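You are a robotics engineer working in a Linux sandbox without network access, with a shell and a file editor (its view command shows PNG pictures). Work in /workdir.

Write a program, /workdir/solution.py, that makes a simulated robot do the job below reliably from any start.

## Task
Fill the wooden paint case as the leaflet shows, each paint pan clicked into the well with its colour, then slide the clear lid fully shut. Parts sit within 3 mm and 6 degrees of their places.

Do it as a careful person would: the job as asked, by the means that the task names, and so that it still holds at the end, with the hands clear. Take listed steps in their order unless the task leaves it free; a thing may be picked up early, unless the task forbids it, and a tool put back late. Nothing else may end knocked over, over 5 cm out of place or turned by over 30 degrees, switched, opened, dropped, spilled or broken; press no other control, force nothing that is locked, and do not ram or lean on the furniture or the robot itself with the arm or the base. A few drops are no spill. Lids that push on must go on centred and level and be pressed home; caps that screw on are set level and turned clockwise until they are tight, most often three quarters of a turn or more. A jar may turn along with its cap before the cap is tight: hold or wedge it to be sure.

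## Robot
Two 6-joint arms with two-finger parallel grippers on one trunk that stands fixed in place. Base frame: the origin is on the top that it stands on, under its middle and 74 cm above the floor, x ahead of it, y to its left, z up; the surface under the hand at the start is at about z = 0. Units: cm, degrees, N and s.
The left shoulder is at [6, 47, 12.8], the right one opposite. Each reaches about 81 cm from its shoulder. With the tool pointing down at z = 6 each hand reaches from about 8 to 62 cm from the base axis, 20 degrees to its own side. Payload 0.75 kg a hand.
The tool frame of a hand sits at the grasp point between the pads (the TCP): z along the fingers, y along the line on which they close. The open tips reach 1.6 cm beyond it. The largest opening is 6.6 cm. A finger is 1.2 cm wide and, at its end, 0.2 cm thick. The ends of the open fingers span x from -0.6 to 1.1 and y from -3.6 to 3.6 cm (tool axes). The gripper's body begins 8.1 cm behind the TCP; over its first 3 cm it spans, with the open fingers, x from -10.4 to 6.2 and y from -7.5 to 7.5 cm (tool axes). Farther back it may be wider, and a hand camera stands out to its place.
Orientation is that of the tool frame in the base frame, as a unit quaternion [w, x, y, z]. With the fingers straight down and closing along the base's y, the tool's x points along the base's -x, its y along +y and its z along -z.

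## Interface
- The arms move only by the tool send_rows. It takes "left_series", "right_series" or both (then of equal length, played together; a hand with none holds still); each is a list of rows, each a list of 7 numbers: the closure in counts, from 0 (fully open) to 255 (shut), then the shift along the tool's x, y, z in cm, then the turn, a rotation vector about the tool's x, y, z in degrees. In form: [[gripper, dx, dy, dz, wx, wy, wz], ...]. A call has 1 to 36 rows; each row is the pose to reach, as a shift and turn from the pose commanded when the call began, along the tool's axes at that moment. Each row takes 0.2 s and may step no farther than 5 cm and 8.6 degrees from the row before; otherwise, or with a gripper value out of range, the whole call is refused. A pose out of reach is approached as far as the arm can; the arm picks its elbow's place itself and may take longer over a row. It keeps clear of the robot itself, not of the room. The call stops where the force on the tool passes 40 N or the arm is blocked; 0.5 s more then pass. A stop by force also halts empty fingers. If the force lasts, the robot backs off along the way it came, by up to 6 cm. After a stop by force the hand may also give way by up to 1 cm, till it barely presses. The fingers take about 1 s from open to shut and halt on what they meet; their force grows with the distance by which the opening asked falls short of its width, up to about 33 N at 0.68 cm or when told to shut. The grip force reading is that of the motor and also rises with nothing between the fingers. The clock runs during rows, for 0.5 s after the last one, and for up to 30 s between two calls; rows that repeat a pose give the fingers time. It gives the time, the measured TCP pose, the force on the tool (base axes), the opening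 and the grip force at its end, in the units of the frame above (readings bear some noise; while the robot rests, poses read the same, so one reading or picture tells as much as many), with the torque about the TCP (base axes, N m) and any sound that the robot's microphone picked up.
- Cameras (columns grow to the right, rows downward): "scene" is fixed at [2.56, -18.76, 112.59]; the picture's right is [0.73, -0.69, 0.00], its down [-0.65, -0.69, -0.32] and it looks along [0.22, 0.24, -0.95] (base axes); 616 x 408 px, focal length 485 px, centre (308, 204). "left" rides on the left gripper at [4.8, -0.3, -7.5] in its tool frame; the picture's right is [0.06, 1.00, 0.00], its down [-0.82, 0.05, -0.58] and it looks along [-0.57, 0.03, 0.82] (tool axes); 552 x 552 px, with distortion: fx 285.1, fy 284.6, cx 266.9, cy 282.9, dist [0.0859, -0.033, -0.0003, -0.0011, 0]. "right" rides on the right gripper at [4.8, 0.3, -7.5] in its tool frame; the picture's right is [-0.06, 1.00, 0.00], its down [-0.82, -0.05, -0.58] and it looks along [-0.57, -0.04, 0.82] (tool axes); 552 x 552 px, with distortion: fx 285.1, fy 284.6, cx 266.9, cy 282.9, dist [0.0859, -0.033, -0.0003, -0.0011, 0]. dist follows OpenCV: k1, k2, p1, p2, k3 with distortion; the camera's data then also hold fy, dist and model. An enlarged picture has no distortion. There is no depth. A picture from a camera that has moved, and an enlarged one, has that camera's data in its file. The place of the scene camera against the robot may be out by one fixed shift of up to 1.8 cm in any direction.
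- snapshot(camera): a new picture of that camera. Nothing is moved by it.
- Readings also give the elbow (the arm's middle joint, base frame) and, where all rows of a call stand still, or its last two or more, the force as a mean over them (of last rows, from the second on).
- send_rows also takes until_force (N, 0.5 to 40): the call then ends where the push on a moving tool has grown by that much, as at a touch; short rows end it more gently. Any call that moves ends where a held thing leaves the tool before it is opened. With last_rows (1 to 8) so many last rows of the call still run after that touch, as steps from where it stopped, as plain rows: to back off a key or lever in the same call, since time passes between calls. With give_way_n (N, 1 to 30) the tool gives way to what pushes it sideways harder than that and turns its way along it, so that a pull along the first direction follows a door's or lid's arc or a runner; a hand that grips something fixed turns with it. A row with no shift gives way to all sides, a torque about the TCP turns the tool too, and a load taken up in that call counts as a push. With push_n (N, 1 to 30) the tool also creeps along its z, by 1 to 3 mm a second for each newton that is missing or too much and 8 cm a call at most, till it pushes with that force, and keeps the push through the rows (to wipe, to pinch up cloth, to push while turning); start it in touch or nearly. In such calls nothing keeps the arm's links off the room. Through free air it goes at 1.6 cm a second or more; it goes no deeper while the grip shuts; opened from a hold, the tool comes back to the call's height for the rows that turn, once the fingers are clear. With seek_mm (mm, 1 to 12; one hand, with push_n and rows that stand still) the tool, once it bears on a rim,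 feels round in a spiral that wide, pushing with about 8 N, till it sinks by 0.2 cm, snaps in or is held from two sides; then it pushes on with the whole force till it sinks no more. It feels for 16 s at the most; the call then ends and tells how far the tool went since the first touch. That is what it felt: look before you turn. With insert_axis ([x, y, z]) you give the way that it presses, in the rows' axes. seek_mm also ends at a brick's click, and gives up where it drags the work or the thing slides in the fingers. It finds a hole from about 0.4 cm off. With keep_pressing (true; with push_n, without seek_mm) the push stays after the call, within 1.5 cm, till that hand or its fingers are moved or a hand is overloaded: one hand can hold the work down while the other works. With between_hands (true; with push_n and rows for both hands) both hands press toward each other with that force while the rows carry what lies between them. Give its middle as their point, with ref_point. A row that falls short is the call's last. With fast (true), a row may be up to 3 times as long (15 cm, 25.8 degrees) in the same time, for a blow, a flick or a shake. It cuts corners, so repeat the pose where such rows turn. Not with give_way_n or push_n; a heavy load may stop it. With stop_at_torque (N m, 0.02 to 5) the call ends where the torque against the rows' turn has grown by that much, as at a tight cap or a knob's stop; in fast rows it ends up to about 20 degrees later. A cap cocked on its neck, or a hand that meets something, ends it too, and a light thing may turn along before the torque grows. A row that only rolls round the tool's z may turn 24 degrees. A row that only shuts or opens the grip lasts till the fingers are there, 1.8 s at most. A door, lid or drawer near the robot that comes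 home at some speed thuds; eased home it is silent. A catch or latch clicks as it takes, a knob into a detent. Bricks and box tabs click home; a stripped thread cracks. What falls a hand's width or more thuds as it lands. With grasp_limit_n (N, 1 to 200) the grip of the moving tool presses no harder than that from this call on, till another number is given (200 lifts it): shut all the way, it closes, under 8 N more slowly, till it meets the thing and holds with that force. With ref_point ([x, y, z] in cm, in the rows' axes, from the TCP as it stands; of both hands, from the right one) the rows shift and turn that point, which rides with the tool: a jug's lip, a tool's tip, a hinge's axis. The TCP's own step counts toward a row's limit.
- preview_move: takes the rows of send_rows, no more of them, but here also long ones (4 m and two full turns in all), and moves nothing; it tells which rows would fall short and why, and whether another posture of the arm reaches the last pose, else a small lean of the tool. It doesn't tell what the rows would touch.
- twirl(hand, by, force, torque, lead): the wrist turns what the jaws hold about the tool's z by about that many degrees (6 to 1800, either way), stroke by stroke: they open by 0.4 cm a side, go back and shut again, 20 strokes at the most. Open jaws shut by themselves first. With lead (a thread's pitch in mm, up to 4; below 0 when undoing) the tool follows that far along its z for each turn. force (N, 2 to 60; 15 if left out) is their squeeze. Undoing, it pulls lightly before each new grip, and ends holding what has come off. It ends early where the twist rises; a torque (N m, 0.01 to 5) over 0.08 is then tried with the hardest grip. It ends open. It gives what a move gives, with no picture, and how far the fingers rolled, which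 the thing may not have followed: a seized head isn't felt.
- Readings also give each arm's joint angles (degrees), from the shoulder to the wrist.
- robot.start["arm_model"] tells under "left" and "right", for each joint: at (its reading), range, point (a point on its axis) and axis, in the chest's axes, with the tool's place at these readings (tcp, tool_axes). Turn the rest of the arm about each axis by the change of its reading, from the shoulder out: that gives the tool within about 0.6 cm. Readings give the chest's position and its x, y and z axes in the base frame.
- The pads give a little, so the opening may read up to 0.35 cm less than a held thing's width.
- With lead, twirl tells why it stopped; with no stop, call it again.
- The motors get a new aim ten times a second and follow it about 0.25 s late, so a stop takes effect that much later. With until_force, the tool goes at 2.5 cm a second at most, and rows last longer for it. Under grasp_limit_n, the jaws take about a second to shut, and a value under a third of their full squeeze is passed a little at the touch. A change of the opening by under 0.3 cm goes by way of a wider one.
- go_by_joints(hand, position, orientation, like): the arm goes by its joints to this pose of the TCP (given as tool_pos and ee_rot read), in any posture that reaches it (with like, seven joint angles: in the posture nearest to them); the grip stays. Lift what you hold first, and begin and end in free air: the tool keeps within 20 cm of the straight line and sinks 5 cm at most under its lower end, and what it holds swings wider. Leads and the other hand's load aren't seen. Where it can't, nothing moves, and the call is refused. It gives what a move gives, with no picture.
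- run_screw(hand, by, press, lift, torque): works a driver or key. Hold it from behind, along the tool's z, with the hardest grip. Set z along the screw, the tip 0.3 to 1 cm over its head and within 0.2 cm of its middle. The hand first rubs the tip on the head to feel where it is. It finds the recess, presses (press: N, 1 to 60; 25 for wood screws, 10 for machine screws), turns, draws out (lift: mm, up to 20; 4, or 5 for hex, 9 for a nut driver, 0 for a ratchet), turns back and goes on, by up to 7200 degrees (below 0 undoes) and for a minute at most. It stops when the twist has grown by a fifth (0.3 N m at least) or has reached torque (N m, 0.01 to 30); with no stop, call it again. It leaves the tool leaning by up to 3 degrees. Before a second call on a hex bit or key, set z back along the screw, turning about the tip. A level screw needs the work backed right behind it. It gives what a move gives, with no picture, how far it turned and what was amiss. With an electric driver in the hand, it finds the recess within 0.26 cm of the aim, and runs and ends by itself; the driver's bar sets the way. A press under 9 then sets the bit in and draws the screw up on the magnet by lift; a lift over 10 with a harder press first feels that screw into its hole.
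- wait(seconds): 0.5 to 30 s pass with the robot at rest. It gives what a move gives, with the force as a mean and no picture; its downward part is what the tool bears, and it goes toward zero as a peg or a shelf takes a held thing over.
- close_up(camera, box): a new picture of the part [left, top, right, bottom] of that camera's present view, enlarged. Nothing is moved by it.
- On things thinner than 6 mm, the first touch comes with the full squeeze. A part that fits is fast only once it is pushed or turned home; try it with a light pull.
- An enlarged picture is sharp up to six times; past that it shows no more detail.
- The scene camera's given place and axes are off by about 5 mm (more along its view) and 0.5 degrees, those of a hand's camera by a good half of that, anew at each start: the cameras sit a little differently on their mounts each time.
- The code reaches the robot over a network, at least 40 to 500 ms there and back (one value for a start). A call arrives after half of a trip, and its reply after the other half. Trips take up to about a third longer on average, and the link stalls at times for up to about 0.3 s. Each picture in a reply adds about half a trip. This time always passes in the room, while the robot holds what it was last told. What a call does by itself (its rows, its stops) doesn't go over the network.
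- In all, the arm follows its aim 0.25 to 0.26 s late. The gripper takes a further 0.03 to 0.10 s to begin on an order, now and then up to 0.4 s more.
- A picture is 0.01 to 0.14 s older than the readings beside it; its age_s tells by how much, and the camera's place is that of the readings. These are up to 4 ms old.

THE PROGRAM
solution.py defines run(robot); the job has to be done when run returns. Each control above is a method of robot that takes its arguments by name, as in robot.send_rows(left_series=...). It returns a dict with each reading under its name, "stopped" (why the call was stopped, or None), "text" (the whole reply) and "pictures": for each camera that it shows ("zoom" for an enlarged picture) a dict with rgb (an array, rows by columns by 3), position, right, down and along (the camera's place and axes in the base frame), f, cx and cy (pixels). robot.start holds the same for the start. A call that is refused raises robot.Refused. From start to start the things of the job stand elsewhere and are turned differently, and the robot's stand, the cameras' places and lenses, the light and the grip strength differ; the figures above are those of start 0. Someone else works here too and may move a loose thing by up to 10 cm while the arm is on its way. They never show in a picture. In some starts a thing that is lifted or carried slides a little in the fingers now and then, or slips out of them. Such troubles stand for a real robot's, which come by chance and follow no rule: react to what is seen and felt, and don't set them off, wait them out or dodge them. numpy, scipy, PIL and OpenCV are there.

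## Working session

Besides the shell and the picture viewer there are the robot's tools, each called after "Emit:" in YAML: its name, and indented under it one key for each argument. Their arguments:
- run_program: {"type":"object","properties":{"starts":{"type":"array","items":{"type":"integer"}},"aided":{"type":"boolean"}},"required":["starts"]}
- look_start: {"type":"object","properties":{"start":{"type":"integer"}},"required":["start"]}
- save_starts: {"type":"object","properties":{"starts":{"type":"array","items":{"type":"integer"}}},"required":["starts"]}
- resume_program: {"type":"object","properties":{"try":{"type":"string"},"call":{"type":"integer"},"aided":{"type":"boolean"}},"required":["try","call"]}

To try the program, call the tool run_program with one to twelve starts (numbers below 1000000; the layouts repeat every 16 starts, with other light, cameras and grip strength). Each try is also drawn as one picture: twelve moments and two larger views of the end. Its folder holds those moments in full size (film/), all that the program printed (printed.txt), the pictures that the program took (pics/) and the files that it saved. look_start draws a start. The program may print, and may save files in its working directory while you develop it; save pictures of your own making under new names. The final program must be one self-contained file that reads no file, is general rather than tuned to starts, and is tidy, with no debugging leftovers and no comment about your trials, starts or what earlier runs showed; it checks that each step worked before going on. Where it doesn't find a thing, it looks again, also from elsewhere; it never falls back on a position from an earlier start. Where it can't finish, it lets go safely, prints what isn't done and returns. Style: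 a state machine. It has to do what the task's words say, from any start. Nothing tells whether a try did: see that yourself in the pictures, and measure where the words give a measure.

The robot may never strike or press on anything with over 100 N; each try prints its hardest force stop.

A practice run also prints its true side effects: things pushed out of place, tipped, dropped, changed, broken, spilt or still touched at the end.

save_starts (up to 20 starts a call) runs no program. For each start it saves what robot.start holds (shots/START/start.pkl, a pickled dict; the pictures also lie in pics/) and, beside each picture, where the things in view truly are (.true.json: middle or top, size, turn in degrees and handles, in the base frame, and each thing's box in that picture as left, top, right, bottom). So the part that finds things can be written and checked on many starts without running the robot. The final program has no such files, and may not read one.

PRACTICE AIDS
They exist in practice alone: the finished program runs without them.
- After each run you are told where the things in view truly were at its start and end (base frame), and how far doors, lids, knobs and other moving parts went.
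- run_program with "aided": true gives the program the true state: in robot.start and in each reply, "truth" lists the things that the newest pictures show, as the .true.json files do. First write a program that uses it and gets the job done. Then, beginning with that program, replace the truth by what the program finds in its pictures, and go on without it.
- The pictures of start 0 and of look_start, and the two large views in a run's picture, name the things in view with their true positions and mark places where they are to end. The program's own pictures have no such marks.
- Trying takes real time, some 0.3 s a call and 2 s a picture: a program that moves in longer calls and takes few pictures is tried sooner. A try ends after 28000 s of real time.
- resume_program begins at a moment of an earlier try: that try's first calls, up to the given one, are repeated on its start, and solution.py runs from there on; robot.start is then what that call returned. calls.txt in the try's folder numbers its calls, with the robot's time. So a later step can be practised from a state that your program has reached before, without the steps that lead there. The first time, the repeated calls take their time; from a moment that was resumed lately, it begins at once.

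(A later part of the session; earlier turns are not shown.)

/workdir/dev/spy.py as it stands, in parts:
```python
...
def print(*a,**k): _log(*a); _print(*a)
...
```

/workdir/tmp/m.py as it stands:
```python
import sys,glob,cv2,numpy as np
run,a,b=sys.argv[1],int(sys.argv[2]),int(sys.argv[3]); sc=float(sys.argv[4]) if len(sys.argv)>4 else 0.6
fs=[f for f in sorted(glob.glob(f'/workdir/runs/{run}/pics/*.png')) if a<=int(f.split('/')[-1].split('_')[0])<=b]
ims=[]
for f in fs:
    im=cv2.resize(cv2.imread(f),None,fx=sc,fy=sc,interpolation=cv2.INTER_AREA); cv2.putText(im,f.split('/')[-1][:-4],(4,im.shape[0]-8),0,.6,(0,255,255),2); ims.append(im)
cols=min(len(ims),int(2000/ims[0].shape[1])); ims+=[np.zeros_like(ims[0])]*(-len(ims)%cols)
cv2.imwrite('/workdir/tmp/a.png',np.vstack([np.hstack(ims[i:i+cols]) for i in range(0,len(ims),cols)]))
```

Emit:
run_program:
  starts: [164,165,166,167,168,169,170,171]
  aided: false

```text
start 164: the program ran to its end; ended at 459 s after 325 calls; force stops 0; side effects: none; picture: runs/043_start164/film.png
truly, at the start (base frame, cm): wooden paint case middle [34.0, 4.0, 2.2], turned -90.0 degrees; mixing palette middle [19.7, -28.6, 0.8], turned -32.0 degrees; paint brush middle [38.6, -13.4, 0.6], turned -165.0 degrees; eraser middle [25.1, -12.7, 0.8], turned 171.0 degrees; clear sliding lid middle [38.3, -38.9, 1.1], turned 113.0 degrees; yellow paint pan middle [22.0, 20.3, 0.8], turned -151.0 degrees; orange paint pan middle [30.6, 29.0, 0.8], turned 108.0 degrees; red paint pan middle [21.9, -3.7, 0.8], turned -70.0 degrees; purple paint pan middle [17.7, 4.7, 0.8], turned -128.0 degrees; blue paint pan middle [41.9, 26.1, 0.8], turned 13.0 degrees; green paint pan middle [34.3, 21.9, 0.8], turned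 -78.0 degrees; leaflet middle [61.1, 4.0, 13.3], turned -90.0 degrees
truly, at the end (base frame, cm): wooden paint case middle [34.0, 4.0, 2.2], turned -90.0 degrees; mixing palette middle [36.0, -3.7, 2.5], turned 90.0 degrees; paint brush middle [29.1, 6.7, 2.5], turned -90.0 degrees; eraser middle [29.1, -3.5, 2.5], turned -90.0 degrees; clear sliding lid middle [34.0, 3.6, 4.5], turned -90.0 degrees; yellow paint pan middle [38.4, 11.3, 2.5], turned -86.0 degrees; orange paint pan middle [38.4, 6.3, 2.5], turned 158.0 degrees; red paint pan middle [38.4, 1.3, 2.5], turned -73.0 degrees; purple paint pan middle [33.4, 11.3, 2.5], turned -122.0 degrees; blue paint pan middle [33.4, 6.3, 2.5], turned 0.0 degrees; green paint pan middle [33.4, 1.3, 2.5], turned -75.0 degrees; taped stock carton middle [63.5, -45.0, 6.5], turned -88.0 degrees
The case is filled and its lid is shut.

start 165: the program ran to its end; ended at 518 s after 339 calls; force stops 0; side effects: none; picture: runs/043_start165/film.png
truly, at the start (base frame, cm): wooden paint case middle [34.0, 4.0, 2.2], turned -90.0 degrees; mixing palette middle [25.1, -13.0, 0.8], turned -109.0 degrees; paint brush middle [22.2, 1.2, 0.6], turned -97.0 degrees; eraser middle [44.2, -13.1, 0.8], turned -82.0 degrees; clear sliding lid middle [27.0, -31.1, 1.1], turned 84.0 degrees; yellow paint pan middle [20.7, 25.4, 0.8], turned 18.0 degrees; orange paint pan middle [14.8, 25.5, 0.8], turned -154.0 degrees; red paint pan middle [47.0, 6.9, 0.8], turned 103.0 degrees; purple paint pan middle [16.8, 2.0, 0.8], turned -50.0 degrees; blue paint pan middle [14.6, 32.9, 0.8], turned -96.0 degrees; green paint pan middle [49.7, 32.5, 0.8], turned -38.0 degrees; leaflet middle [60.6, 3.9, 13.3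], turned -91.0 degrees
truly, at the end (base frame, cm): wooden paint case middle [34.1, 4.0, 2.2], turned -90.0 degrees; mixing palette middle [36.0, -3.7, 2.5], turned -90.0 degrees; paint brush middle [29.1, 6.8, 2.5], turned -90.0 degrees; eraser middle [29.1, -3.5, 2.5], turned -90.0 degrees; clear sliding lid middle [34.1, 3.5, 4.5], turned -90.0 degrees; yellow paint pan middle [38.5, 11.3, 2.5], turned -14.0 degrees; orange paint pan middle [38.5, 6.3, 2.5], turned -69.0 degrees; red paint pan middle [38.5, 1.3, 2.5], turned 74.0 degrees; purple paint pan middle [33.5, 11.3, 2.5], turned -54.0 degrees; blue paint pan middle [33.5, 6.3, 2.5], turned -130.0 degrees; green paint pan middle [33.5, 1.3, 2.5], turned -79.0 degrees; taped stock carton middle [63.5, -45.0, 6.5], turned -88.0 degrees
The case is filled and its lid is shut.

start 166: the program ran to its end; ended at 478 s after 352 calls; force stops 0; side effects: none; picture: runs/043_start166/film.png
truly, at the start (base frame, cm): wooden paint case middle [37.6, 5.3, 2.2], turned -99.0 degrees; mixing palette middle [9.5, -24.7, 0.8], turned 69.0 degrees; paint brush middle [21.1, -15.6, 0.6], turned -79.0 degrees; eraser middle [14.7, 5.4, 0.8], turned 99.0 degrees; clear sliding lid middle [35.3, -26.9, 1.1], turned -100.0 degrees; yellow paint pan middle [26.3, 35.9, 0.8], turned 132.0 degrees; orange paint pan middle [16.7, 27.6, 0.8], turned 74.0 degrees; red paint pan middle [31.1, 23.2, 0.8], turned -62.0 degrees; purple paint pan middle [3.0, 20.4, 0.8], turned 4.0 degrees; green paint pan middle [20.9, 7.2, 0.8], turned 175.0 degrees; leaflet middle [61.2, 6.9, 13.3], turned -89.0 degrees
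truly, at the end (base frame, cm): wooden paint case middle [37.7, 5.3, 2.2], turned -99.0 degrees; mixing palette middle [38.3, -2.6, 2.5], turned 81.0 degrees; paint brush middle [33.3, 8.9, 2.5], turned -99.0 degrees; eraser middle [31.7, -1.3, 2.5], turned 81.0 degrees; clear sliding lid middle [37.5, 4.9, 4.5], turned -99.0 degrees; orange paint pan middle [42.4, 6.9, 2.5], turned 126.0 degrees; red paint pan middle [41.6, 2.0, 2.5], turned -67.0 degrees; purple paint pan middle [38.2, 12.6, 2.5], turned -7.0 degrees; blue paint pan middle [37.4, 7.7, 2.5], turned -142.0 degrees; green paint pan middle [36.6, 2.7, 2.5], turned 180.0 degrees; taped stock carton middle [63.5, -45.0, 6.5], turned -88.0 degrees
The case is filled and its lid is shut.

start 167: the program ran to its end; ended at 534 s after 363 calls; force stops 0; side effects: none; picture: runs/043_start167/film.png
truly, at the start (base frame, cm): wooden paint case middle [24.0, 4.0, 2.2], turned -90.0 degrees; mixing palette middle [-1.0, -22.0, 0.8], turned 11.0 degrees; paint brush middle [8.4, -10.8, 0.6], turned -78.0 degrees; eraser middle [1.5, -31.7, 0.8], turned -7.0 degrees; clear sliding lid middle [25.3, -25.3, 1.1], turned -83.0 degrees; yellow paint pan middle [11.6, 2.7, 0.8], turned 32.0 degrees; orange paint pan middle [37.3, 15.1, 0.8], turned -83.0 degrees; red paint pan middle [28.6, 32.0, 0.8], turned 147.0 degrees; purple paint pan middle [34.1, 22.4, 0.8], turned -63.0 degrees; blue paint pan middle [37.1, -4.8, 0.8], turned 93.0 degrees; green paint pan middle [19.5, 22.8, 0.8], turned 103.0 degrees; leaflet middle [51.3, 3.8, 13.3], turned -89.0 degrees; taped stock carton middle [53.5, -45.0, 6.5], turned -88.0 degrees
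truly, at the end (base frame, cm): wooden paint case middle [24.0, 4.0, 2.2], turned -90.0 degrees; mixing palette middle [25.8, -3.7, 2.5], turned -90.0 degrees; paint brush middle [19.2, 6.8, 2.5], turned -90.0 degrees; eraser middle [19.1, -3.6, 2.5], turned -90.0 degrees; clear sliding lid middle [24.1, 3.5, 4.5], turned -90.0 degrees; yellow paint pan middle [28.4, 11.3, 2.5], turned -58.0 degrees; orange paint pan middle [28.4, 6.3, 2.5], turned 81.0 degrees; red paint pan middle [28.4, 1.3, 2.5], turned 174.0 degrees; purple paint pan middle [23.4, 11.3, 2.5], turned -102.0 degrees; blue paint pan middle [23.4, 6.3, 2.5], turned 163.0 degrees; green paint pan middle [23.4, 1.3, 2.5], turned 125.0 degrees; taped stock carton middle [53.5, -45.0, 6.5], turned -88.0 degrees
The case is filled and its lid is shut.

start 168: the program ran to its end; ended at 600 s after 377 calls; force stops 0; side effects: none; picture: runs/043_start168/film.png
truly, at the start (base frame, cm): wooden paint case middle [33.8, 3.2, 2.2], turned -78.0 degrees; mixing palette middle [12.8, -7.1, 0.8], turned 24.0 degrees; paint brush middle [13.5, 17.8, 0.6], turned 86.0 degrees; eraser middle [8.1, -24.3, 0.8], turned 6.0 degrees; clear sliding lid middle [28.7, -28.3, 1.1], turned -164.0 degrees; yellow paint pan middle [24.4, 32.2, 0.8], turned -56.0 degrees; orange paint pan middle [43.2, 24.2, 0.8], turned 110.0 degrees; red paint pan middle [31.3, 38.8, 0.8], turned 81.0 degrees; purple paint pan middle [13.3, 6.2, 0.8], turned -122.0 degrees; blue paint pan middle [8.1, 27.1, 0.8], turned -66.0 degrees; green paint pan middle [36.2, 29.6, 0.8], turned 45.0 degrees; leaflet middle [59.8, -1.1, 13.3], turned -94.0 degrees
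truly, at the end (base frame, cm): wooden paint case middle [33.8, 3.1, 2.2], turned -79.0 degrees; mixing palette middle [37.1, -4.1, 2.5], turned -79.0 degrees; paint brush middle [28.5, 5.0, 2.5], turned -78.0 degrees; eraser middle [30.6, -5.2, 2.5], turned 102.0 degrees; clear sliding lid middle [34.0, 2.7, 4.5], turned -78.0 degrees; orange paint pan middle [37.7, 6.3, 2.5], turned 136.0 degrees; red paint pan middle [38.7, 1.4, 2.5], turned 96.0 degrees; purple paint pan middle [31.8, 10.2, 2.5], turned -127.0 degrees; green paint pan middle [33.8, 0.4, 2.5], turned 31.0 degrees; taped stock carton middle [63.5, -45.0, 6.5], turned -88.0 degrees
Trouble: the fingers do not get down round the eraser.
The case is filled and its lid is shut.

start 169: the program ran to its end; ended at 583 s after 351 calls; force stops 0; side effects: none; picture: runs/043_start169/film.png
truly, at the start (base frame, cm): wooden paint case middle [36.9, 3.0, 2.2], turned -101.0 degrees; mixing palette middle [19.0, 5.0, 0.8], turned -97.0 degrees; paint brush middle [11.6, 17.7, 0.6], turned 94.0 degrees; eraser middle [13.7, -1.9, 0.8], turned 66.0 degrees; clear sliding lid middle [29.9, -33.0, 1.1], turned 168.0 degrees; yellow paint pan middle [28.8, 24.0, 0.8], turned 64.0 degrees; orange paint pan middle [45.3, 22.1, 0.8], turned -89.0 degrees; red paint pan middle [21.6, 12.5, 0.8], turned -5.0 degrees; purple paint pan middle [35.4, 26.7, 0.8], turned -3.0 degrees; blue paint pan middle [22.9, 24.6, 0.8], turned 94.0 degrees; green paint pan middle [37.2, 34.0, 0.8], turned -32.0 degrees; leaflet middle [60.6, 3.0, 13.3], turned -93.0 degrees
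truly, at the end (base frame, cm): wooden paint case middle [37.0, 3.2, 2.2], turned -100.0 degrees; mixing palette middle [37.4, -4.7, 2.5], turned -100.0 degrees; paint brush middle [32.6, 6.9, 2.5], turned -100.0 degrees; eraser middle [30.8, -3.2, 2.5], turned 80.0 degrees; clear sliding lid middle [36.9, 2.8, 4.5], turned -100.0 degrees; yellow paint pan middle [42.6, 9.6, 2.5], turned 52.0 degrees; orange paint pan middle [41.7, 4.7, 2.5], turned -30.0 degrees; red paint pan middle [40.8, -0.2, 2.5], turned 45.0 degrees; purple paint pan middle [37.7, 10.5, 2.5], turned -72.0 degrees; blue paint pan middle [36.8, 5.6, 2.5], turned 98.0 degrees; green paint pan middle [35.9, 0.7, 2.5], turned -55.0 degrees; taped stock carton middle [63.5, -45.0, 6.5], turned -88.0 degrees
Trouble: the fingers did not close on the purple.
The case is filled and its lid is shut.

start 170: the program ran to its end; ended at 549 s after 409 calls; force stops 0; side effects: none; picture: runs/043_start170/film.png
truly, at the start (base frame, cm): wooden paint case middle [35.3, 0.5, 2.2], turned -92.0 degrees; mixing palette middle [11.7, -5.0, 0.8], turned -127.0 degrees; paint brush middle [22.8, 22.8, 0.6], turned -9.0 degrees; eraser middle [20.3, -22.7, 0.8], turned -148.0 degrees; clear sliding lid middle [38.3, -26.3, 1.1], turned -111.0 degrees; yellow paint pan middle [18.8, 28.5, 0.8], turned 95.0 degrees; orange paint pan middle [14.8, 12.5, 0.8], turned 4.0 degrees; red paint pan middle [36.5, 18.7, 0.8], turned 43.0 degrees; purple paint pan middle [34.1, 25.7, 0.8], turned 64.0 degrees; blue paint pan middle [40.5, 32.2, 0.8], turned 10.0 degrees; green paint pan middle [45.0, 19.7, 0.8], turned 121.0 degrees; leaflet middle [60.7, 10.5, 13.3], turned -89.0 degrees
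truly, at the end (base frame, cm): wooden paint case middle [35.3, 0.5, 2.2], turned -92.0 degrees; mixing palette middle [36.9, -7.2, 2.5], turned -92.0 degrees; paint brush middle [30.5, 3.5, 2.5], turned -92.0 degrees; eraser middle [30.2, -6.8, 2.5], turned -92.0 degrees; clear sliding lid middle [35.4, 0.1, 4.5], turned -92.0 degrees; yellow paint pan middle [40.0, 7.7, 2.5], turned 54.0 degrees; orange paint pan middle [39.8, 2.7, 2.5], turned 43.0 degrees; red paint pan middle [39.6, -2.3, 2.5], turned -39.0 degrees; purple paint pan middle [35.0, 7.8, 2.5], turned 9.0 degrees; blue paint pan middle [34.8, 2.8, 2.5], turned -5.0 degrees; green paint pan middle [34.6, -2.2, 2.5], turned 100.0 degrees; taped stock carton middle [63.5, -45.0, 6.5], turned -88.0 degrees
Trouble: the fingers did not close on the eraser.
The case is filled and its lid is shut.

start 171: the program ran to its end; ended at 608 s after 390 calls; force stops 0; side effects: none; picture: runs/043_start171/film.png
truly, at the start (base frame, cm): wooden paint case middle [36.3, 5.0, 2.2], turned -89.0 degrees; mixing palette middle [23.3, 4.8, 0.8], turned 7.0 degrees; paint brush middle [13.5, -4.8, 0.6], turned 93.0 degrees; eraser middle [3.6, -8.9, 0.8], turned -84.0 degrees; clear sliding lid middle [32.8, -25.0, 1.1], turned -129.0 degrees; yellow paint pan middle [21.0, 32.0, 0.8], turned -89.0 degrees; orange paint pan middle [4.7, 10.5, 0.8], turned -91.0 degrees; red paint pan middle [48.4, 21.4, 0.8], turned -18.0 degrees; purple paint pan middle [41.1, 23.0, 0.8], turned -135.0 degrees; blue paint pan middle [19.4, 19.7, 0.8], turned -166.0 degrees; green paint pan middle [21.7, 26.9, 0.8], turned -166.0 degrees; leaflet middle [60.6, -4.6, 13.3], turned -89.0 degrees
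truly, at the end (base frame, cm): wooden paint case middle [36.3, 5.0, 2.2], turned -89.0 degrees; mixing palette middle [38.4, -2.6, 2.5], turned 91.0 degrees; paint brush middle [31.4, 7.7, 2.5], turned -89.0 degrees; eraser middle [31.6, -2.6, 2.5], turned 91.0 degrees; clear sliding lid middle [36.3, 4.6, 4.5], turned -89.0 degrees; yellow paint pan middle [40.6, 12.4, 2.5], turned -173.0 degrees; orange paint pan middle [40.7, 7.4, 2.5], turned -137.0 degrees; red paint pan middle [40.8, 2.4, 2.5], turned 27.0 degrees; purple paint pan middle [35.6, 12.3, 2.5], turned 174.0 degrees; blue paint pan middle [35.7, 7.3, 2.5], turned -149.0 degrees; green paint pan middle [35.8, 2.3, 2.5], turned 158.0 degrees; taped stock carton middle [63.5, -45.0, 6.5], turned -88.0 degrees
Trouble: the fingers do not get down round the yellow.
Trouble: no hand can take the eraser to its place.
The case is filled and its lid is shut.
```

Emit:
run_program:
  starts: [172,173,174,175,176,177,178,179]
  aided: false

```text
start 172: the program ran to its end; ended at 628 s after 365 calls; force stops 0; side effects: none; picture: runs/044_start172/film.png
truly, at the start (base frame, cm): wooden paint case middle [34.0, 4.0, 2.2], turned -90.0 degrees; mixing palette middle [4.8, -14.8, 0.8], turned 141.0 degrees; paint brush middle [23.0, -6.0, 0.6], turned -91.0 degrees; eraser middle [17.3, -7.3, 0.8], turned 34.0 degrees; clear sliding lid middle [40.8, -25.5, 1.1], turned -87.0 degrees; yellow paint pan middle [31.4, 32.7, 0.8], turned -44.0 degrees; orange paint pan middle [13.2, 9.2, 0.8], turned -142.0 degrees; red paint pan middle [30.8, 25.8, 0.8], turned -38.0 degrees; purple paint pan middle [17.6, 3.5, 0.8], turned 100.0 degrees; blue paint pan middle [46.6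, 4.2, 0.8], turned -146.0 degrees; green paint pan middle [22.4, 21.3, 0.8], turned 124.0 degrees; leaflet middle [61.2, 5.2, 13.3], turned -91.0 degrees
truly, at the end (base frame, cm): wooden paint case middle [34.1, 3.2, 2.2], turned -81.0 degrees; mixing palette middle [37.2, -4.1, 2.5], turned -81.0 degrees; paint brush middle [28.9, 5.2, 2.5], turned -81.0 degrees; eraser middle [30.4, -5.1, 2.5], turned 100.0 degrees; clear sliding lid middle [34.1, 2.7, 4.5], turned -81.0 degrees; red paint pan middle [38.9, 1.2, 2.5], turned -24.0 degrees; purple paint pan middle [32.3, 10.3, 2.5], turned 108.0 degrees; green paint pan middle [33.9, 0.4, 2.5], turned 152.0 degrees; taped stock carton middle [63.5, -45.0, 6.5], turned -88.0 degrees
The case is filled and its lid is shut.

start 173: the program ran to its end; ended at 709 s after 473 calls; force stops 0; side effects: none; picture: runs/044_start173/film.png
truly, at the start (base frame, cm): wooden paint case middle [30.8, 10.9, 2.2], turned -4.0 degrees; mixing palette middle [7.0, -12.9, 0.8], turned 99.0 degrees; paint brush middle [10.5, 13.1, 0.6], turned 27.0 degrees; eraser middle [9.2, -1.2, 0.8], turned 98.0 degrees; clear sliding lid middle [30.0, -30.5, 1.1], turned 161.0 degrees; yellow paint pan middle [22.5, 42.9, 0.8], turned -47.0 degrees; orange paint pan middle [31.3, 37.9, 0.8], turned -150.0 degrees; red paint pan middle [18.8, 30.8, 0.8], turned 76.0 degrees; purple paint pan middle [22.5, -7.3, 0.8], turned 109.0 degrees; blue paint pan middle [10.1, 22.7, 0.8], turned -1.0 degrees; green paint pan middle [37.4, 31.8, 0.8], turned 20.0 degrees; taped stock carton middle [58.5, -40.0, 6.5], turned -88.0 degrees; leaflet middle [55.5, 6.2, 13.3], turned -86.0 degrees; taped stock carton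 middle [58.5, -75.0, 5.5], turned -92.0 degrees
truly, at the end (base frame, cm): wooden paint case middle [25.3, -2.3, 2.2], turned -67.0 degrees; mixing palette middle [30.2, -8.6, 2.5], turned -67.0 degrees; paint brush middle [19.7, -1.7, 2.5], turned -67.0 degrees; eraser middle [23.9, -11.2, 2.5], turned 113.0 degrees; clear sliding lid middle [25.5, -2.7, 4.5], turned -67.0 degrees; yellow paint pan middle [26.4, 6.1, 2.5], turned -145.0 degrees; orange paint pan middle [28.4, 1.5, 2.5], turned 89.0 degrees; red paint pan middle [30.4, -3.1, 2.5], turned -17.0 degrees; purple paint pan middle [21.9, 4.1, 2.5], turned -70.0 degrees; blue paint pan middle [23.8, -0.5, 2.5], turned -24.0 degrees; green paint pan middle [25.8, -5.1, 2.5], turned -68.0 degrees; taped stock carton middle [58.5, -40.0, 6.5], turned -88.0 degrees; taped stock carton middle [58.5, -75.0, 5.5], turned -92.0 degrees
Trouble: the lid has slipped out of the fingers.
The case is filled and its lid is shut.

start 174: the program ran to its end; ended at 565 s after 413 calls; force stops 0; side effects: none; picture: runs/044_start174/film.png
truly, at the start (base frame, cm): wooden paint case middle [37.1, -5.6, 2.2], turned -75.0 degrees; mixing palette middle [22.9, -36.9, 0.8], turned 93.0 degrees; paint brush middle [18.9, -9.3, 0.6], turned -98.0 degrees; eraser middle [16.2, -24.3, 0.8], turned -20.0 degrees; clear sliding lid middle [40.0, -32.6, 1.1], turned -91.0 degrees; yellow paint pan middle [6.8, 13.5, 0.8], turned -74.0 degrees; orange paint pan middle [17.4, 10.9, 0.8], turned 129.0 degrees; red paint pan middle [29.9, 21.0, 0.8], turned 36.0 degrees; purple paint pan middle [12.9, -7.8, 0.8], turned -143.0 degrees; blue paint pan middle [37.5, 15.3, 0.8], turned 153.0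 degrees; green paint pan middle [38.0, 29.7, 0.8], turned -133.0 degrees; leaflet middle [60.2, -4.7, 13.3], turned -91.0 degrees
truly, at the end (base frame, cm): wooden paint case middle [37.0, -5.0, 2.2], turned -82.0 degrees; mixing palette middle [40.0, -12.3, 2.5], turned 98.0 degrees; paint brush middle [31.7, -2.8, 2.5], turned -82.0 degrees; eraser middle [33.3, -13.1, 2.5], turned -82.0 degrees; clear sliding lid middle [37.1, -5.4, 4.5], turned -82.0 degrees; yellow paint pan middle [40.4, 2.9, 2.5], turned 8.0 degrees; orange paint pan middle [41.1, -2.1, 2.5], turned 53.0 degrees; red paint pan middle [41.8, -7.1, 2.5], turned -62.0 degrees; purple paint pan middle [35.4, 2.2, 2.5], turned -127.0 degrees; blue paint pan middle [36.1, -2.8, 2.5], turned 125.0 degrees; green paint pan middle [36.8, -7.7, 2.5], turned 137.0 degrees; taped stock carton middle [63.5, -55.0, 6.5], turned -88.0 degrees
Trouble: the fingers did not close on the red.
The case is filled and its lid is shut.

start 175: the program ran to its end; ended at 559 s after 442 calls; force stops 0; side effects: none; picture: runs/044_start175/film.png
truly, at the start (base frame, cm): wooden paint case middle [33.7, 4.0, 2.2], turned -91.0 degrees; mixing palette middle [18.7, -25.0, 0.8], turned -160.0 degrees; paint brush middle [20.9, 7.2, 0.6], turned -86.0 degrees; clear sliding lid middle [36.6, -22.2, 1.1], turned -94.0 degrees; yellow paint pan middle [34.9, 23.7, 0.8], turned 134.0 degrees; orange paint pan middle [24.4, 24.4, 0.8], turned -150.0 degrees; red paint pan middle [41.1, 25.9, 0.8], turned -42.0 degrees; purple paint pan middle [48.2, 32.5, 0.8], turned 148.0 degrees; blue paint pan middle [25.1, 40.6, 0.8], turned -178.0 degrees; green paint pan middle [13.0,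 8.3, 0.8], turned 101.0 degrees; leaflet middle [59.4, -2.0, 13.3], turned -94.0 degrees
truly, at the end (base frame, cm): wooden paint case middle [33.7, 4.0, 2.2], turned -91.0 degrees; mixing palette middle [35.5, -3.8, 2.5], turned -90.0 degrees; paint brush middle [28.8, 6.8, 2.5], turned -90.0 degrees; eraser middle [28.7, -3.4, 2.5], turned 89.0 degrees; clear sliding lid middle [33.7, 3.5, 4.5], turned -91.0 degrees; yellow paint pan middle [38.1, 11.2, 2.5], turned 128.0 degrees; orange paint pan middle [38.1, 6.2, 2.5], turned -97.0 degrees; red paint pan middle [38.0, 1.2, 2.5], turned -39.0 degrees; purple paint pan middle [33.1, 11.3, 2.5], turned 90.0 degrees; blue paint pan middle [33.1, 6.3, 2.5], turned 156.0 degrees; green paint pan middle [33.0, 1.3, 2.5], turned 128.0 degrees; taped stock carton middle [63.5, -45.0, 6.5], turned -88.0 degrees
Trouble: the palette is no longer where it was seen.
The case is filled and its lid is shut.

start 176: the program ran to its end; ended at 508 s after 373 calls; force stops 0; side effects: none; picture: runs/044_start176/film.png
truly, at the start (base frame, cm): wooden paint case middle [37.6, 20.8, 2.2], turned 89.0 degrees; mixing palette middle [28.3, 1.2, 0.8], turned 92.0 degrees; paint brush middle [16.3, 4.4, 0.6], turned 91.0 degrees; eraser middle [11.9, -12.7, 0.8], turned -67.0 degrees; clear sliding lid middle [34.1, -29.5, 1.1], turned 77.0 degrees; yellow paint pan middle [58.4, 33.3, 0.8], turned 155.0 degrees; orange paint pan middle [17.4, 40.8, 0.8], turned 179.0 degrees; red paint pan middle [20.2, 33.6, 0.8], turned 61.0 degrees; purple paint pan middle [15.8, 20.7, 0.8], turned -42.0 degrees; blue paint pan middle [37.2, 38.9, 0.8], turned -159.0 degrees; green paint pan middle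 [24.2, 23.5, 0.8], turned -110.0 degrees; taped stock carton middle [63.5, -40.0, 6.5], turned -88.0 degrees; taped stock carton middle [63.5, -75.0, 5.5], turned -92.0 degrees
truly, at the end (base frame, cm): wooden paint case middle [37.6, 20.8, 2.2], turned 89.0 degrees; mixing palette middle [36.0, 28.5, 2.5], turned 89.0 degrees; paint brush middle [42.5, 18.0, 2.5], turned 88.0 degrees; eraser middle [42.6, 28.3, 2.5], turned -91.0 degrees; clear sliding lid middle [37.7, 21.2, 4.5], turned 89.0 degrees; yellow paint pan middle [33.1, 13.6, 2.5], turned 153.0 degrees; orange paint pan middle [33.2, 18.6, 2.5], turned 176.0 degrees; red paint pan middle [33.3, 23.6, 2.5], turned 85.0 degrees; purple paint pan middle [38.1, 13.5, 2.5], turned -68.0 degrees; blue paint pan middle [38.2, 18.5, 2.5], turned 177.0 degrees; green paint pan middle [38.3, 23.5, 2.5], turned -110.0 degrees; taped stock carton middle [63.5, -40.0, 6.5], turned -88.0 degrees
The case is filled and its lid is shut.

start 177: the program ran to its end; ended at 871 s after 488 calls; force stops 0; side effects: none; picture: runs/044_start177/film.png
truly, at the start (base frame, cm): wooden paint case middle [36.3, -0.8, 2.2], turned -5.0 degrees; mixing palette middle [11.4, -22.6, 0.8], turned 45.0 degrees; paint brush middle [17.8, 6.7, 0.6], turned -95.0 degrees; eraser middle [18.8, -9.4, 0.8], turned 165.0 degrees; clear sliding lid middle [34.9, -31.1, 1.1], turned -137.0 degrees; yellow paint pan middle [34.1, 19.9, 0.8], turned 162.0 degrees; orange paint pan middle [31.5, 26.3, 0.8], turned -87.0 degrees; red paint pan middle [25.4, 14.4, 0.8], turned -68.0 degrees; purple paint pan middle [42.0, 37.2, 0.8], turned -133.0 degrees; blue paint pan middle [11.1, 0.8, 0.8], turned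 -8.0 degrees; green paint pan middle [16.2, 17.7, 0.8], turned -113.0 degrees; leaflet middle [60.8, 2.5, 13.3], turned -92.0 degrees
truly, at the end (base frame, cm): wooden paint case middle [31.3, -6.6, 2.2], turned -66.0 degrees; mixing palette middle [36.2, -12.7, 2.5], turned -66.0 degrees; paint brush middle [25.7, -6.0, 2.5], turned -66.0 degrees; eraser middle [30.0, -15.4, 2.5], turned 114.0 degrees; clear sliding lid middle [31.5, -6.9, 4.5], turned -66.0 degrees; yellow paint pan middle [32.3, 1.9, 2.5], turned 136.0 degrees; orange paint pan middle [34.3, -2.7, 2.5], turned -11.0 degrees; red paint pan middle [36.4, -7.2, 2.5], turned -109.0 degrees; purple paint pan middle [27.7, -0.1, 2.5], turned 176.0 degrees; blue paint pan middle [29.8, -4.7, 2.5], turned -4.0 degrees; green paint pan middle [31.8, -9.3, 2.5], turned -113.0 degrees; taped stock carton middle [63.5, -45.0, 6.5], turned -88.0 degrees
Trouble: the views of the case do not agree.
Trouble: the lid is no longer where it was seen.
The case is filled and its lid is shut.

start 178: the program ran to its end; ended at 813 s after 509 calls; force stops 0; side effects: none; picture: runs/044_start178/film.png
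truly, at the start (base frame, cm): wooden paint case middle [34.1, 9.2, 2.2], turned 95.0 degrees; mixing palette middle [15.4, -15.6, 0.8], turned 177.0 degrees; paint brush middle [15.7, 20.2, 0.6], turned -70.0 degrees; eraser middle [7.3, -11.7, 0.8], turned -4.0 degrees; clear sliding lid middle [34.1, -22.0, 1.1], turned -95.0 degrees; yellow paint pan middle [39.4, 32.0, 0.8], turned 88.0 degrees; orange paint pan middle [8.3, 28.9, 0.8], turned 112.0 degrees; red paint pan middle [24.3, 31.9, 0.8], turned -126.0 degrees; purple paint pan middle [36.5, 26.2, 0.8], turned -110.0 degrees; blue paint pan middle [19.3, 39.4, 0.8], turned -99.0 degrees; green paint pan middle [45.4, 25.3, 0.8], turned 59.0 degrees; taped stock carton middle [63.5, -40.0, 6.5], turned -88.0 degrees; taped stock carton middle [63.5, -75.0, 5.5], turned -92.0 degrees
truly, at the end (base frame, cm): wooden paint case middle [39.9, 4.0, 2.2], turned 89.0 degrees; mixing palette middle [38.2, 11.7, 2.5], turned 89.0 degrees; paint brush middle [44.8, 1.0, 2.5], turned 89.0 degrees; eraser middle [44.9, 11.4, 2.5], turned 89.0 degrees; clear sliding lid middle [40.0, 4.4, 4.5], turned 89.0 degrees; yellow paint pan middle [35.3, -3.2, 2.5], turned 27.0 degrees; orange paint pan middle [35.4, 1.8, 2.5], turned -164.0 degrees; red paint pan middle [35.5, 6.8, 2.5], turned -106.0 degrees; purple paint pan middle [40.3, -3.3, 2.5], turned -131.0 degrees; blue paint pan middle [40.4, 1.7, 2.5], turned 11.0 degrees; green paint pan middle [40.5, 6.7, 2.5], turned 76.0 degrees; taped stock carton middle [63.5, -40.0, 6.5], turned -88.0 degrees
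Trouble: the views of the case do not agree.
The case is filled and its lid is shut.

start 179: the program ran to its end; ended at 529 s after 377 calls; force stops 0; side effects: none; picture: runs/044_start179/film.png
truly, at the start (base frame, cm): wooden paint case middle [31.3, 3.3, 2.2], turned -92.0 degrees; mixing palette middle [15.0, -20.0, 0.8], turned -3.0 degrees; paint brush middle [15.4, -6.6, 0.6], turned -106.0 degrees; eraser middle [4.8, -23.3, 0.8], turned -25.0 degrees; clear sliding lid middle [24.1, -39.0, 1.1], turned 73.0 degrees; yellow paint pan middle [12.4, 24.5, 0.8], turned -41.0 degrees; orange paint pan middle [28.4, 30.0, 0.8], turned 22.0 degrees; red paint pan middle [24.0, 23.3, 0.8], turned 43.0 degrees; purple paint pan middle [35.2, 24.0, 0.8], turned 63.0 degrees; green paint pan middle [13.2, 12.4, 0.8], turned 166.0 degrees; leaflet middle [56.2, 2.2, 13.3], turned -89.0 degrees
truly, at the end (base frame, cm): wooden paint case middle [31.4, 3.5, 2.2], turned -92.0 degrees; mixing palette middle [33.0, -4.3, 2.5], turned 88.0 degrees; paint brush middle [26.7, 6.4, 2.5], turned -92.0 degrees; eraser middle [26.3, -3.8, 2.5], turned -92.0 degrees; clear sliding lid middle [31.3, 3.0, 4.5], turned -92.0 degrees; yellow paint pan middle [36.0, 10.6, 2.5], turned -19.0 degrees; orange paint pan middle [35.9, 5.6, 2.5], turned 36.0 degrees; red paint pan middle [35.7, 0.6, 2.5], turned -76.0 degrees; purple paint pan middle [31.0, 10.8, 2.5], turned 17.0 degrees; blue paint pan middle [30.9, 5.8, 2.5], turned -2.0 degrees; green paint pan middle [30.7, 0.8, 2.5], turned -174.0 degrees; taped stock carton middle [58.5, -50.0, 6.5], turned -88.0 degrees
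The case is filled and its lid is shut.
```

```bash
cd /workdir && cmp solution.py tmp/final_v6.py && cmp solution.py runs/044_start179/solution.py && cmp solution.py runs/043_start164/solution.py && echo "solution.py = the file that was tried"; python3 - <<'EOF'
import glob,cv2,numpy as np
ims=[]
for s in range(164,180):
    d=glob.glob(f'/workdir/runs/04[34]_start{s}')[0]
    fs=sorted(glob.glob(d+'/pics/*.png'),key=lambda f:int(f.split('/')[-1].split('_')[0]))
    im=cv2.resize(cv2.imread(fs[-1]),None,fx=0.85,fy=0.85,interpolation=cv2.INTER_AREA)[:300]
    cv2.putText(im,str(s),(4,290),0,.8,(0,255,255),2); ims.append(im)
cv2.imwrite('/workdir/tmp/b.png',np.vstack([np.hstack(ims[i:i+4]) for i in range(0,16,4)]))
EOF
for s in 177 178; do ls runs/044_start$s/pics/*.png | xargs -n1 basename | sort -n | head -36 | tr '\n' ' '; echo; done; python3 tmp/m.py 044_start178 8 75 0.4
```

```text
solution.py = the file that was tried
000_left.png 000_right.png 000_scene.png 007_left.png 009_right.png 012_left.png 015_left.png 017_left.png 020_left.png 022_left.png 025_left.png 027_left.png 031_left.png 033_left.png 036_left.png 038_left.png 041_left.png 043_left.png 049_right.png 052_right.png 054_right.png 057_right.png 059_right.png 062_right.png 066_right.png 068_right.png 071_right.png 073_right.png 076_right.png 078_right.png 088_left.png 090_right.png 094_left.png 096_left.png 099_left.png 101_left.png 
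000_left.png 000_right.png 000_scene.png 007_left.png 009_right.png 012_left.png 015_left.png 017_left.png 020_left.png 022_left.png 025_left.png 027_left.png 031_left.png 033_left.png 036_left.png 038_left.png 041_left.png 043_left.png 049_right.png 052_right.png 054_right.png 057_right.png 059_right.png 062_right.png 066_right.png 068_right.png 071_right.png 073_right.png 076_right.png 078_right.png 088_left.png 090_right.png 094_left.png 096_left.png 099_left.png 101_left.png 
```

View /workdir/tmp/b.png

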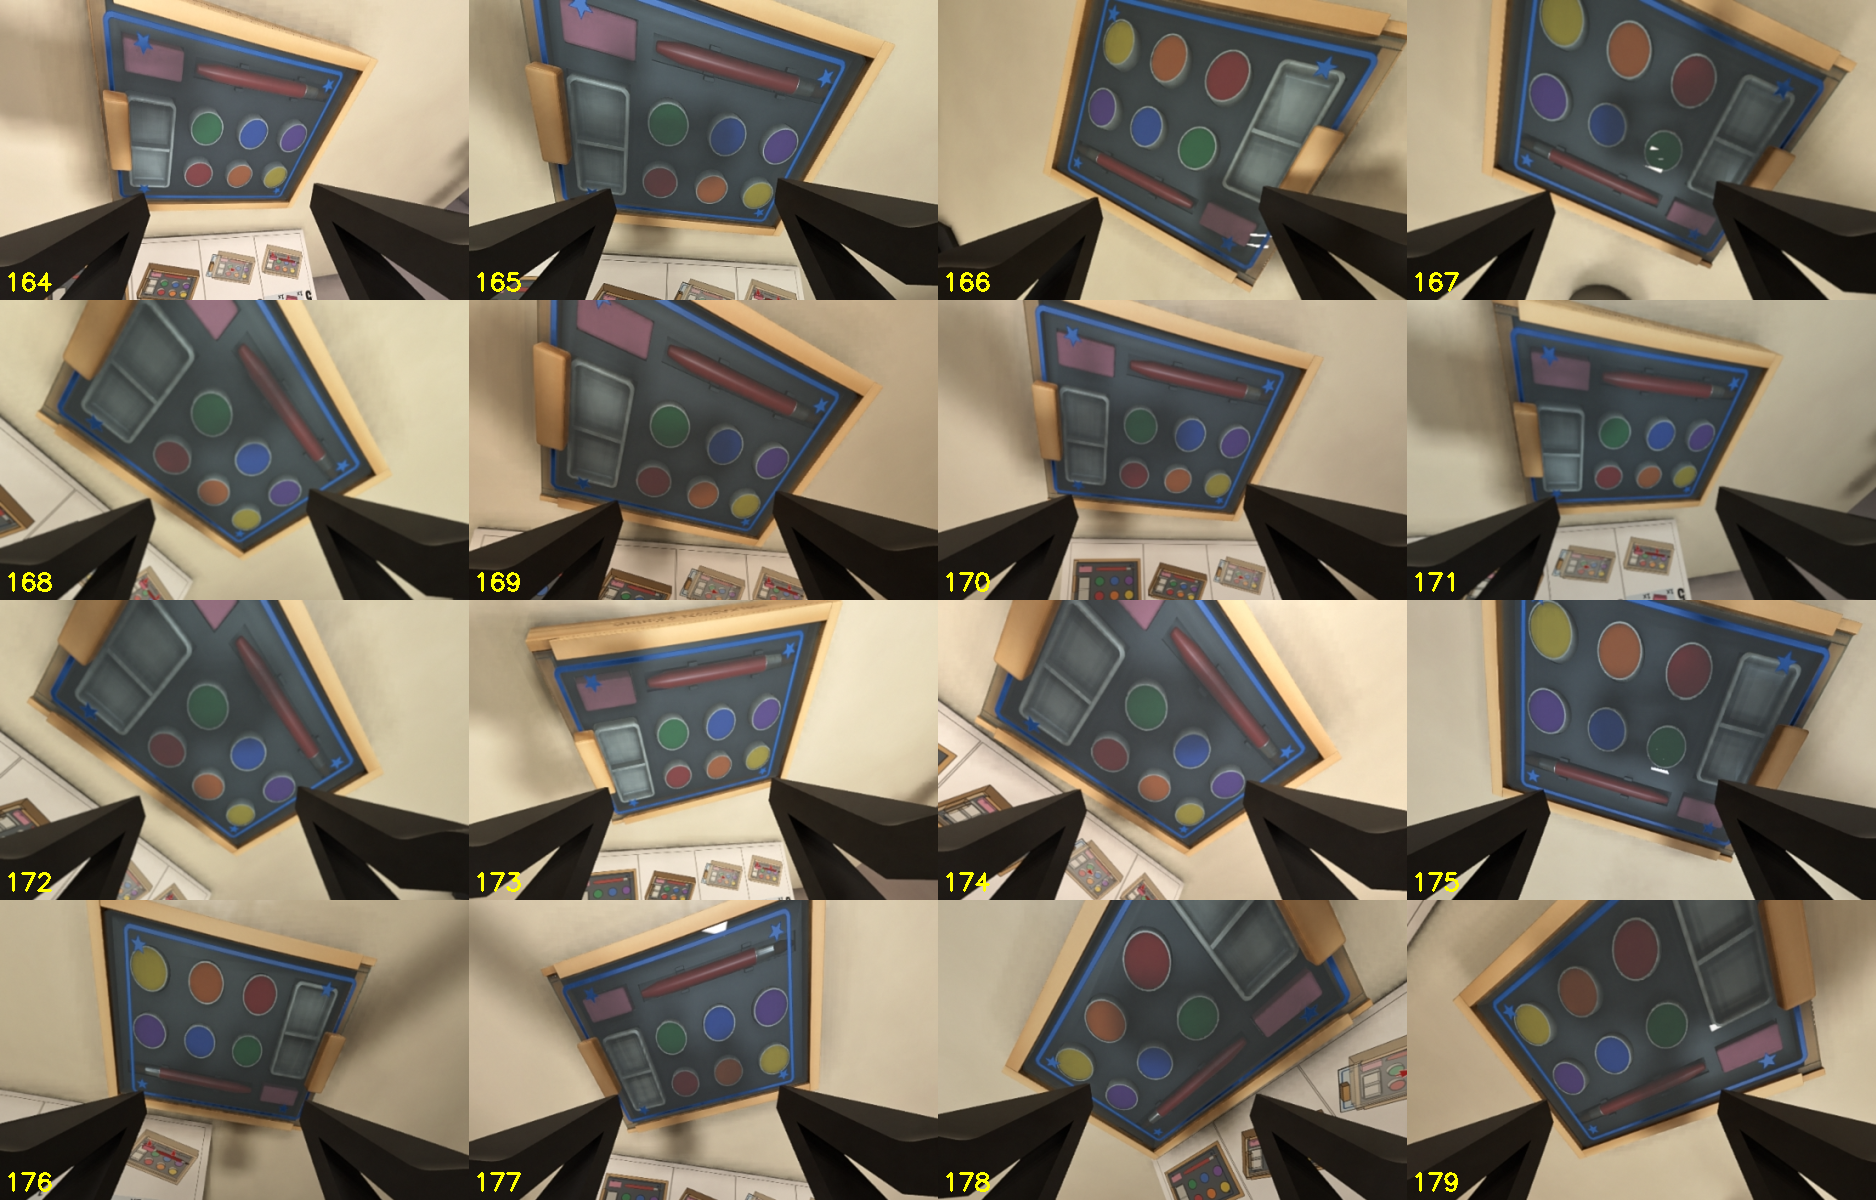

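View /workdir/runs/044_start178/film.png

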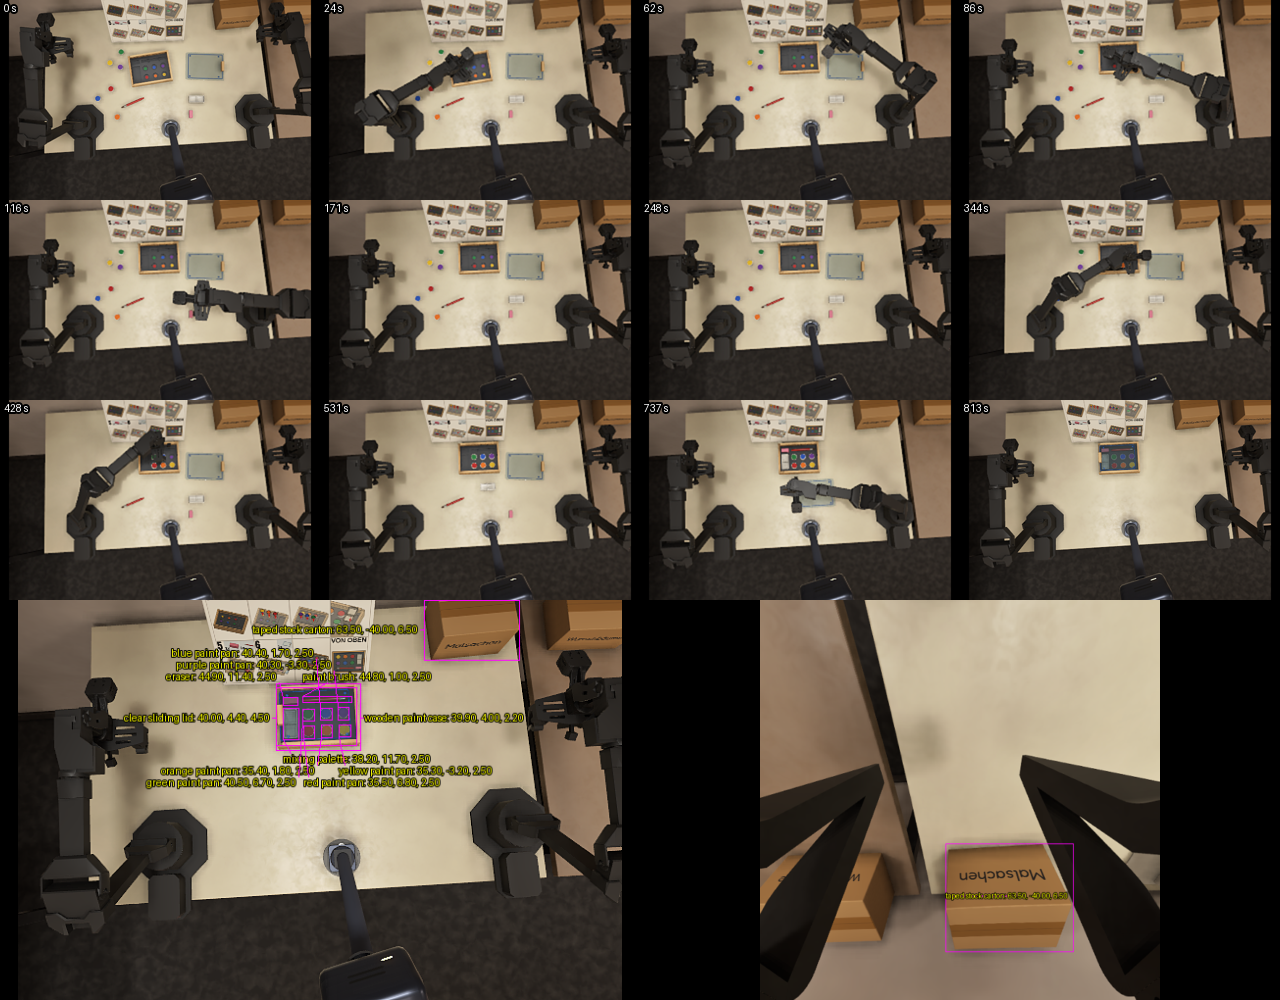

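```bash
cd /workdir && cat > tmp/meas.py <<'EOF'
import numpy as np
# case(x,y,yaw) palette brush eraser lid (x,y,yaw) then yellow orange red purple blue green (x,y); None = not listed
N=None
D={
164:[(34.0,4.0,-90),(36.0,-3.7,90),(29.1,6.7,-90),(29.1,-3.5,-90),(34.0,3.6,-90),(38.4,11.3),(38.4,6.3),(38.4,1.3),(33.4,11.3),(33.4,6.3),(33.4,1.3)],
165:[(34.1,4.0,-90),(36.0,-3.7,-90),(29.1,6.8,-90),(29.1,-3.5,-90),(34.1,3.5,-90),(38.5,11.3),(38.5,6.3),(38.5,1.3),(33.5,11.3),(33.5,6.3),(33.5,1.3)],
166:[(37.7,5.3,-99),(38.3,-2.6,81),(33.3,8.9,-99),(31.7,-1.3,81),(37.5,4.9,-99),N,(42.4,6.9),(41.6,2.0),(38.2,12.6),(37.4,7.7),(36.6,2.7)],
167:[(24.0,4.0,-90),(25.8,-3.7,-90),(19.2,6.8,-90),(19.1,-3.6,-90),(24.1,3.5,-90),(28.4,11.3),(28.4,6.3),(28.4,1.3),(23.4,11.3),(23.4,6.3),(23.4,1.3)],
168:[(33.8,3.1,-79),(37.1,-4.1,-79),(28.5,5.0,-78),(30.6,-5.2,102),(34.0,2.7,-78),N,(37.7,6.3),(38.7,1.4),(31.8,10.2),N,(33.8,0.4)],
169:[(37.0,3.2,-100),(37.4,-4.7,-100),(32.6,6.9,-100),(30.8,-3.2,80),(36.9,2.8,-100),(42.6,9.6),(41.7,4.7),(40.8,-0.2),(37.7,10.5),(36.8,5.6),(35.9,0.7)],
170:[(35.3,0.5,-92),(36.9,-7.2,-92),(30.5,3.5,-92),(30.2,-6.8,-92),(35.4,0.1,-92),(40.0,7.7),(39.8,2.7),(39.6,-2.3),(35.0,7.8),(34.8,2.8),(34.6,-2.2)],
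171:[(36.3,5.0,-89),(38.4,-2.6,91),(31.4,7.7,-89),(31.6,-2.6,91),(36.3,4.6,-89),(40.6,12.4),(40.7,7.4),(40.8,2.4),(35.6,12.3),(35.7,7.3),(35.8,2.3)],
172:[(34.1,3.2,-81),(37.2,-4.1,-81),(28.9,5.2,-81),(30.4,-5.1,100),(34.1,2.7,-81),N,N,(38.9,1.2),(32.3,10.3),N,(33.9,0.4)],
173:[(25.3,-2.3,-67),(30.2,-8.6,-67),(19.7,-1.7,-67),(23.9,-11.2,113),(25.5,-2.7,-67),(26.4,6.1),(28.4,1.5),(30.4,-3.1),(21.9,4.1),(23.8,-0.5),(25.8,-5.1)],
174:[(37.0,-5.0,-82),(40.0,-12.3,98),(31.7,-2.8,-82),(33.3,-13.1,-82),(37.1,-5.4,-82),(40.4,2.9),(41.1,-2.1),(41.8,-7.1),(35.4,2.2),(36.1,-2.8),(36.8,-7.7)],
175:[(33.7,4.0,-91),(35.5,-3.8,-90),(28.8,6.8,-90),(28.7,-3.4,89),(33.7,3.5,-91),(38.1,11.2),(38.1,6.2),(38.0,1.2),(33.1,11.3),(33.1,6.3),(33.0,1.3)],
176:[(37.6,20.8,89),(36.0,28.5,89),(42.5,18.0,88),(42.6,28.3,-91),(37.7,21.2,89),(33.1,13.6),(33.2,18.6),(33.3,23.6),(38.1,13.5),(38.2,18.5),(38.3,23.5)],
177:[(31.3,-6.6,-66),(36.2,-12.7,-66),(25.7,-6.0,-66),(30.0,-15.4,114),(31.5,-6.9,-66),(32.3,1.9),(34.3,-2.7),(36.4,-7.2),(27.7,-0.1),(29.8,-4.7),(31.8,-9.3)],
178:[(39.9,4.0,89),(38.2,11.7,89),(44.8,1.0,89),(44.9,11.4,89),(40.0,4.4,89),(35.3,-3.2),(35.4,1.8),(35.5,6.8),(40.3,-3.3),(40.4,1.7),(40.5,6.7)],
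179:[(31.4,3.5,-92),(33.0,-4.3,88),(26.7,6.4,-92),(26.3,-3.8,-92),(31.3,3.0,-92),(36.0,10.6),(35.9,5.6),(35.7,0.6),(31.0,10.8),(30.9,5.8),(30.7,0.8)]}
names='palette brush eraser lid yellow orange red purple blue green'.split()
seats=[(7.7,1.9),(-2.8,-4.9),(7.5,-4.9),(0.45,0),(-7.3,4.4),(-2.3,4.4),(2.7,4.4),(-7.3,-0.6),(-2.3,-0.6),(2.7,-0.6)]
for s,(c,*P) in D.items():
    r=np.exp(-1j*np.radians(c[2]))
    e=[(abs((complex(*p[:2])-complex(*c[:2]))*r-complex(*t))*10,n) for p,t,n in zip(P,seats,names) if p]
    a=max(abs((p[2]-c[2]+per/2)%per-per/2) for p,per in zip(P,(180,360,180,360)))
    print(s,'worst %.1f mm (%s)'%max(e),'worst turn',a,'unlisted',P.count(None))
EOF
python3 tmp/meas.py
python3 - <<'EOF'
import glob,cv2,numpy as np
rows=[]
for s in (168,169,170,171,173,174,175,177,178):
    d=glob.glob(f'/workdir/runs/04[34]_start{s}')[0]
    L=[l.split() for l in open(d+'/calls.txt')]
    snaps=[int(l[0]) for l in L if 'snapshot' in l]
    files=sorted((f for f in glob.glob(d+'/pics/*.png') if '/000_' not in f),key=lambda f:int(f.split('/')[-1].split('_')[0]))
    g=[int(l[0]) for l in L if 'go_by_joints' in l and int(l[0])>4]
    g=[c for c in g if c-1 not in g]
    print(s,g,len(snaps),len(files))
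    for c in g:
        if s in(177,178) and c<120: continue
        k=max(i for i,x in enumerate(snaps) if x<c)
        ims=[]
        for i in range(k,k+3):
            im=cv2.resize(cv2.imread(files[i-len(snaps)]),None,fx=0.58,fy=0.58,interpolation=cv2.INTER_AREA)[:230]
            cv2.putText(im,f'{s}/{snaps[i]}',(4,222),0,.6,(0,255,255),2); ims.append(im)
        rows.append(np.hstack(ims))
rows+=[np.zeros_like(rows[0])]*(len(rows)%2)
cv2.imwrite('/workdir/tmp/b.png',np.vstack([np.hstack(rows[i:i+2]) for i in range(0,len(rows),2)]))
EOF
```

```text
164 worst 1.0 mm (palette) worst turn 0.0 unlisted 0
165 worst 1.0 mm (eraser) worst turn 0.0 unlisted 0
166 worst 1.4 mm (lid) worst turn 0.0 unlisted 1
167 worst 1.1 mm (lid) worst turn 0.0 unlisted 0
168 worst 1.8 mm (eraser) worst turn 1.0 unlisted 2
169 worst 1.5 mm (eraser) worst turn 0.0 unlisted 0
170 worst 1.3 mm (lid) worst turn 0.0 unlisted 0
171 worst 0.9 mm (palette) worst turn 0.0 unlisted 0
172 worst 1.3 mm (eraser) worst turn 1.0 unlisted 3
173 worst 2.0 mm (eraser) worst turn 0.0 unlisted 0
174 worst 1.2 mm (brush) worst turn 0.0 unlisted 0
175 worst 1.3 mm (yellow) worst turn 1.0 unlisted 0
176 worst 1.7 mm (palette) worst turn 1.0 unlisted 0
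177 worst 1.6 mm (palette) worst turn 0.0 unlisted 0
178 worst 1.3 mm (brush) worst turn 0.0 unlisted 0
179 worst 1.2 mm (brush) worst turn 0.0 unlisted 0
168 [271] 77 77
169 [217] 75 75
170 [319] 79 79
171 [127, 271] 82 82
173 [432] 91 91
174 [71] 84 84
175 [244] 83 83
177 [63, 67, 447] 113 113
178 [63, 67] 110 110
```

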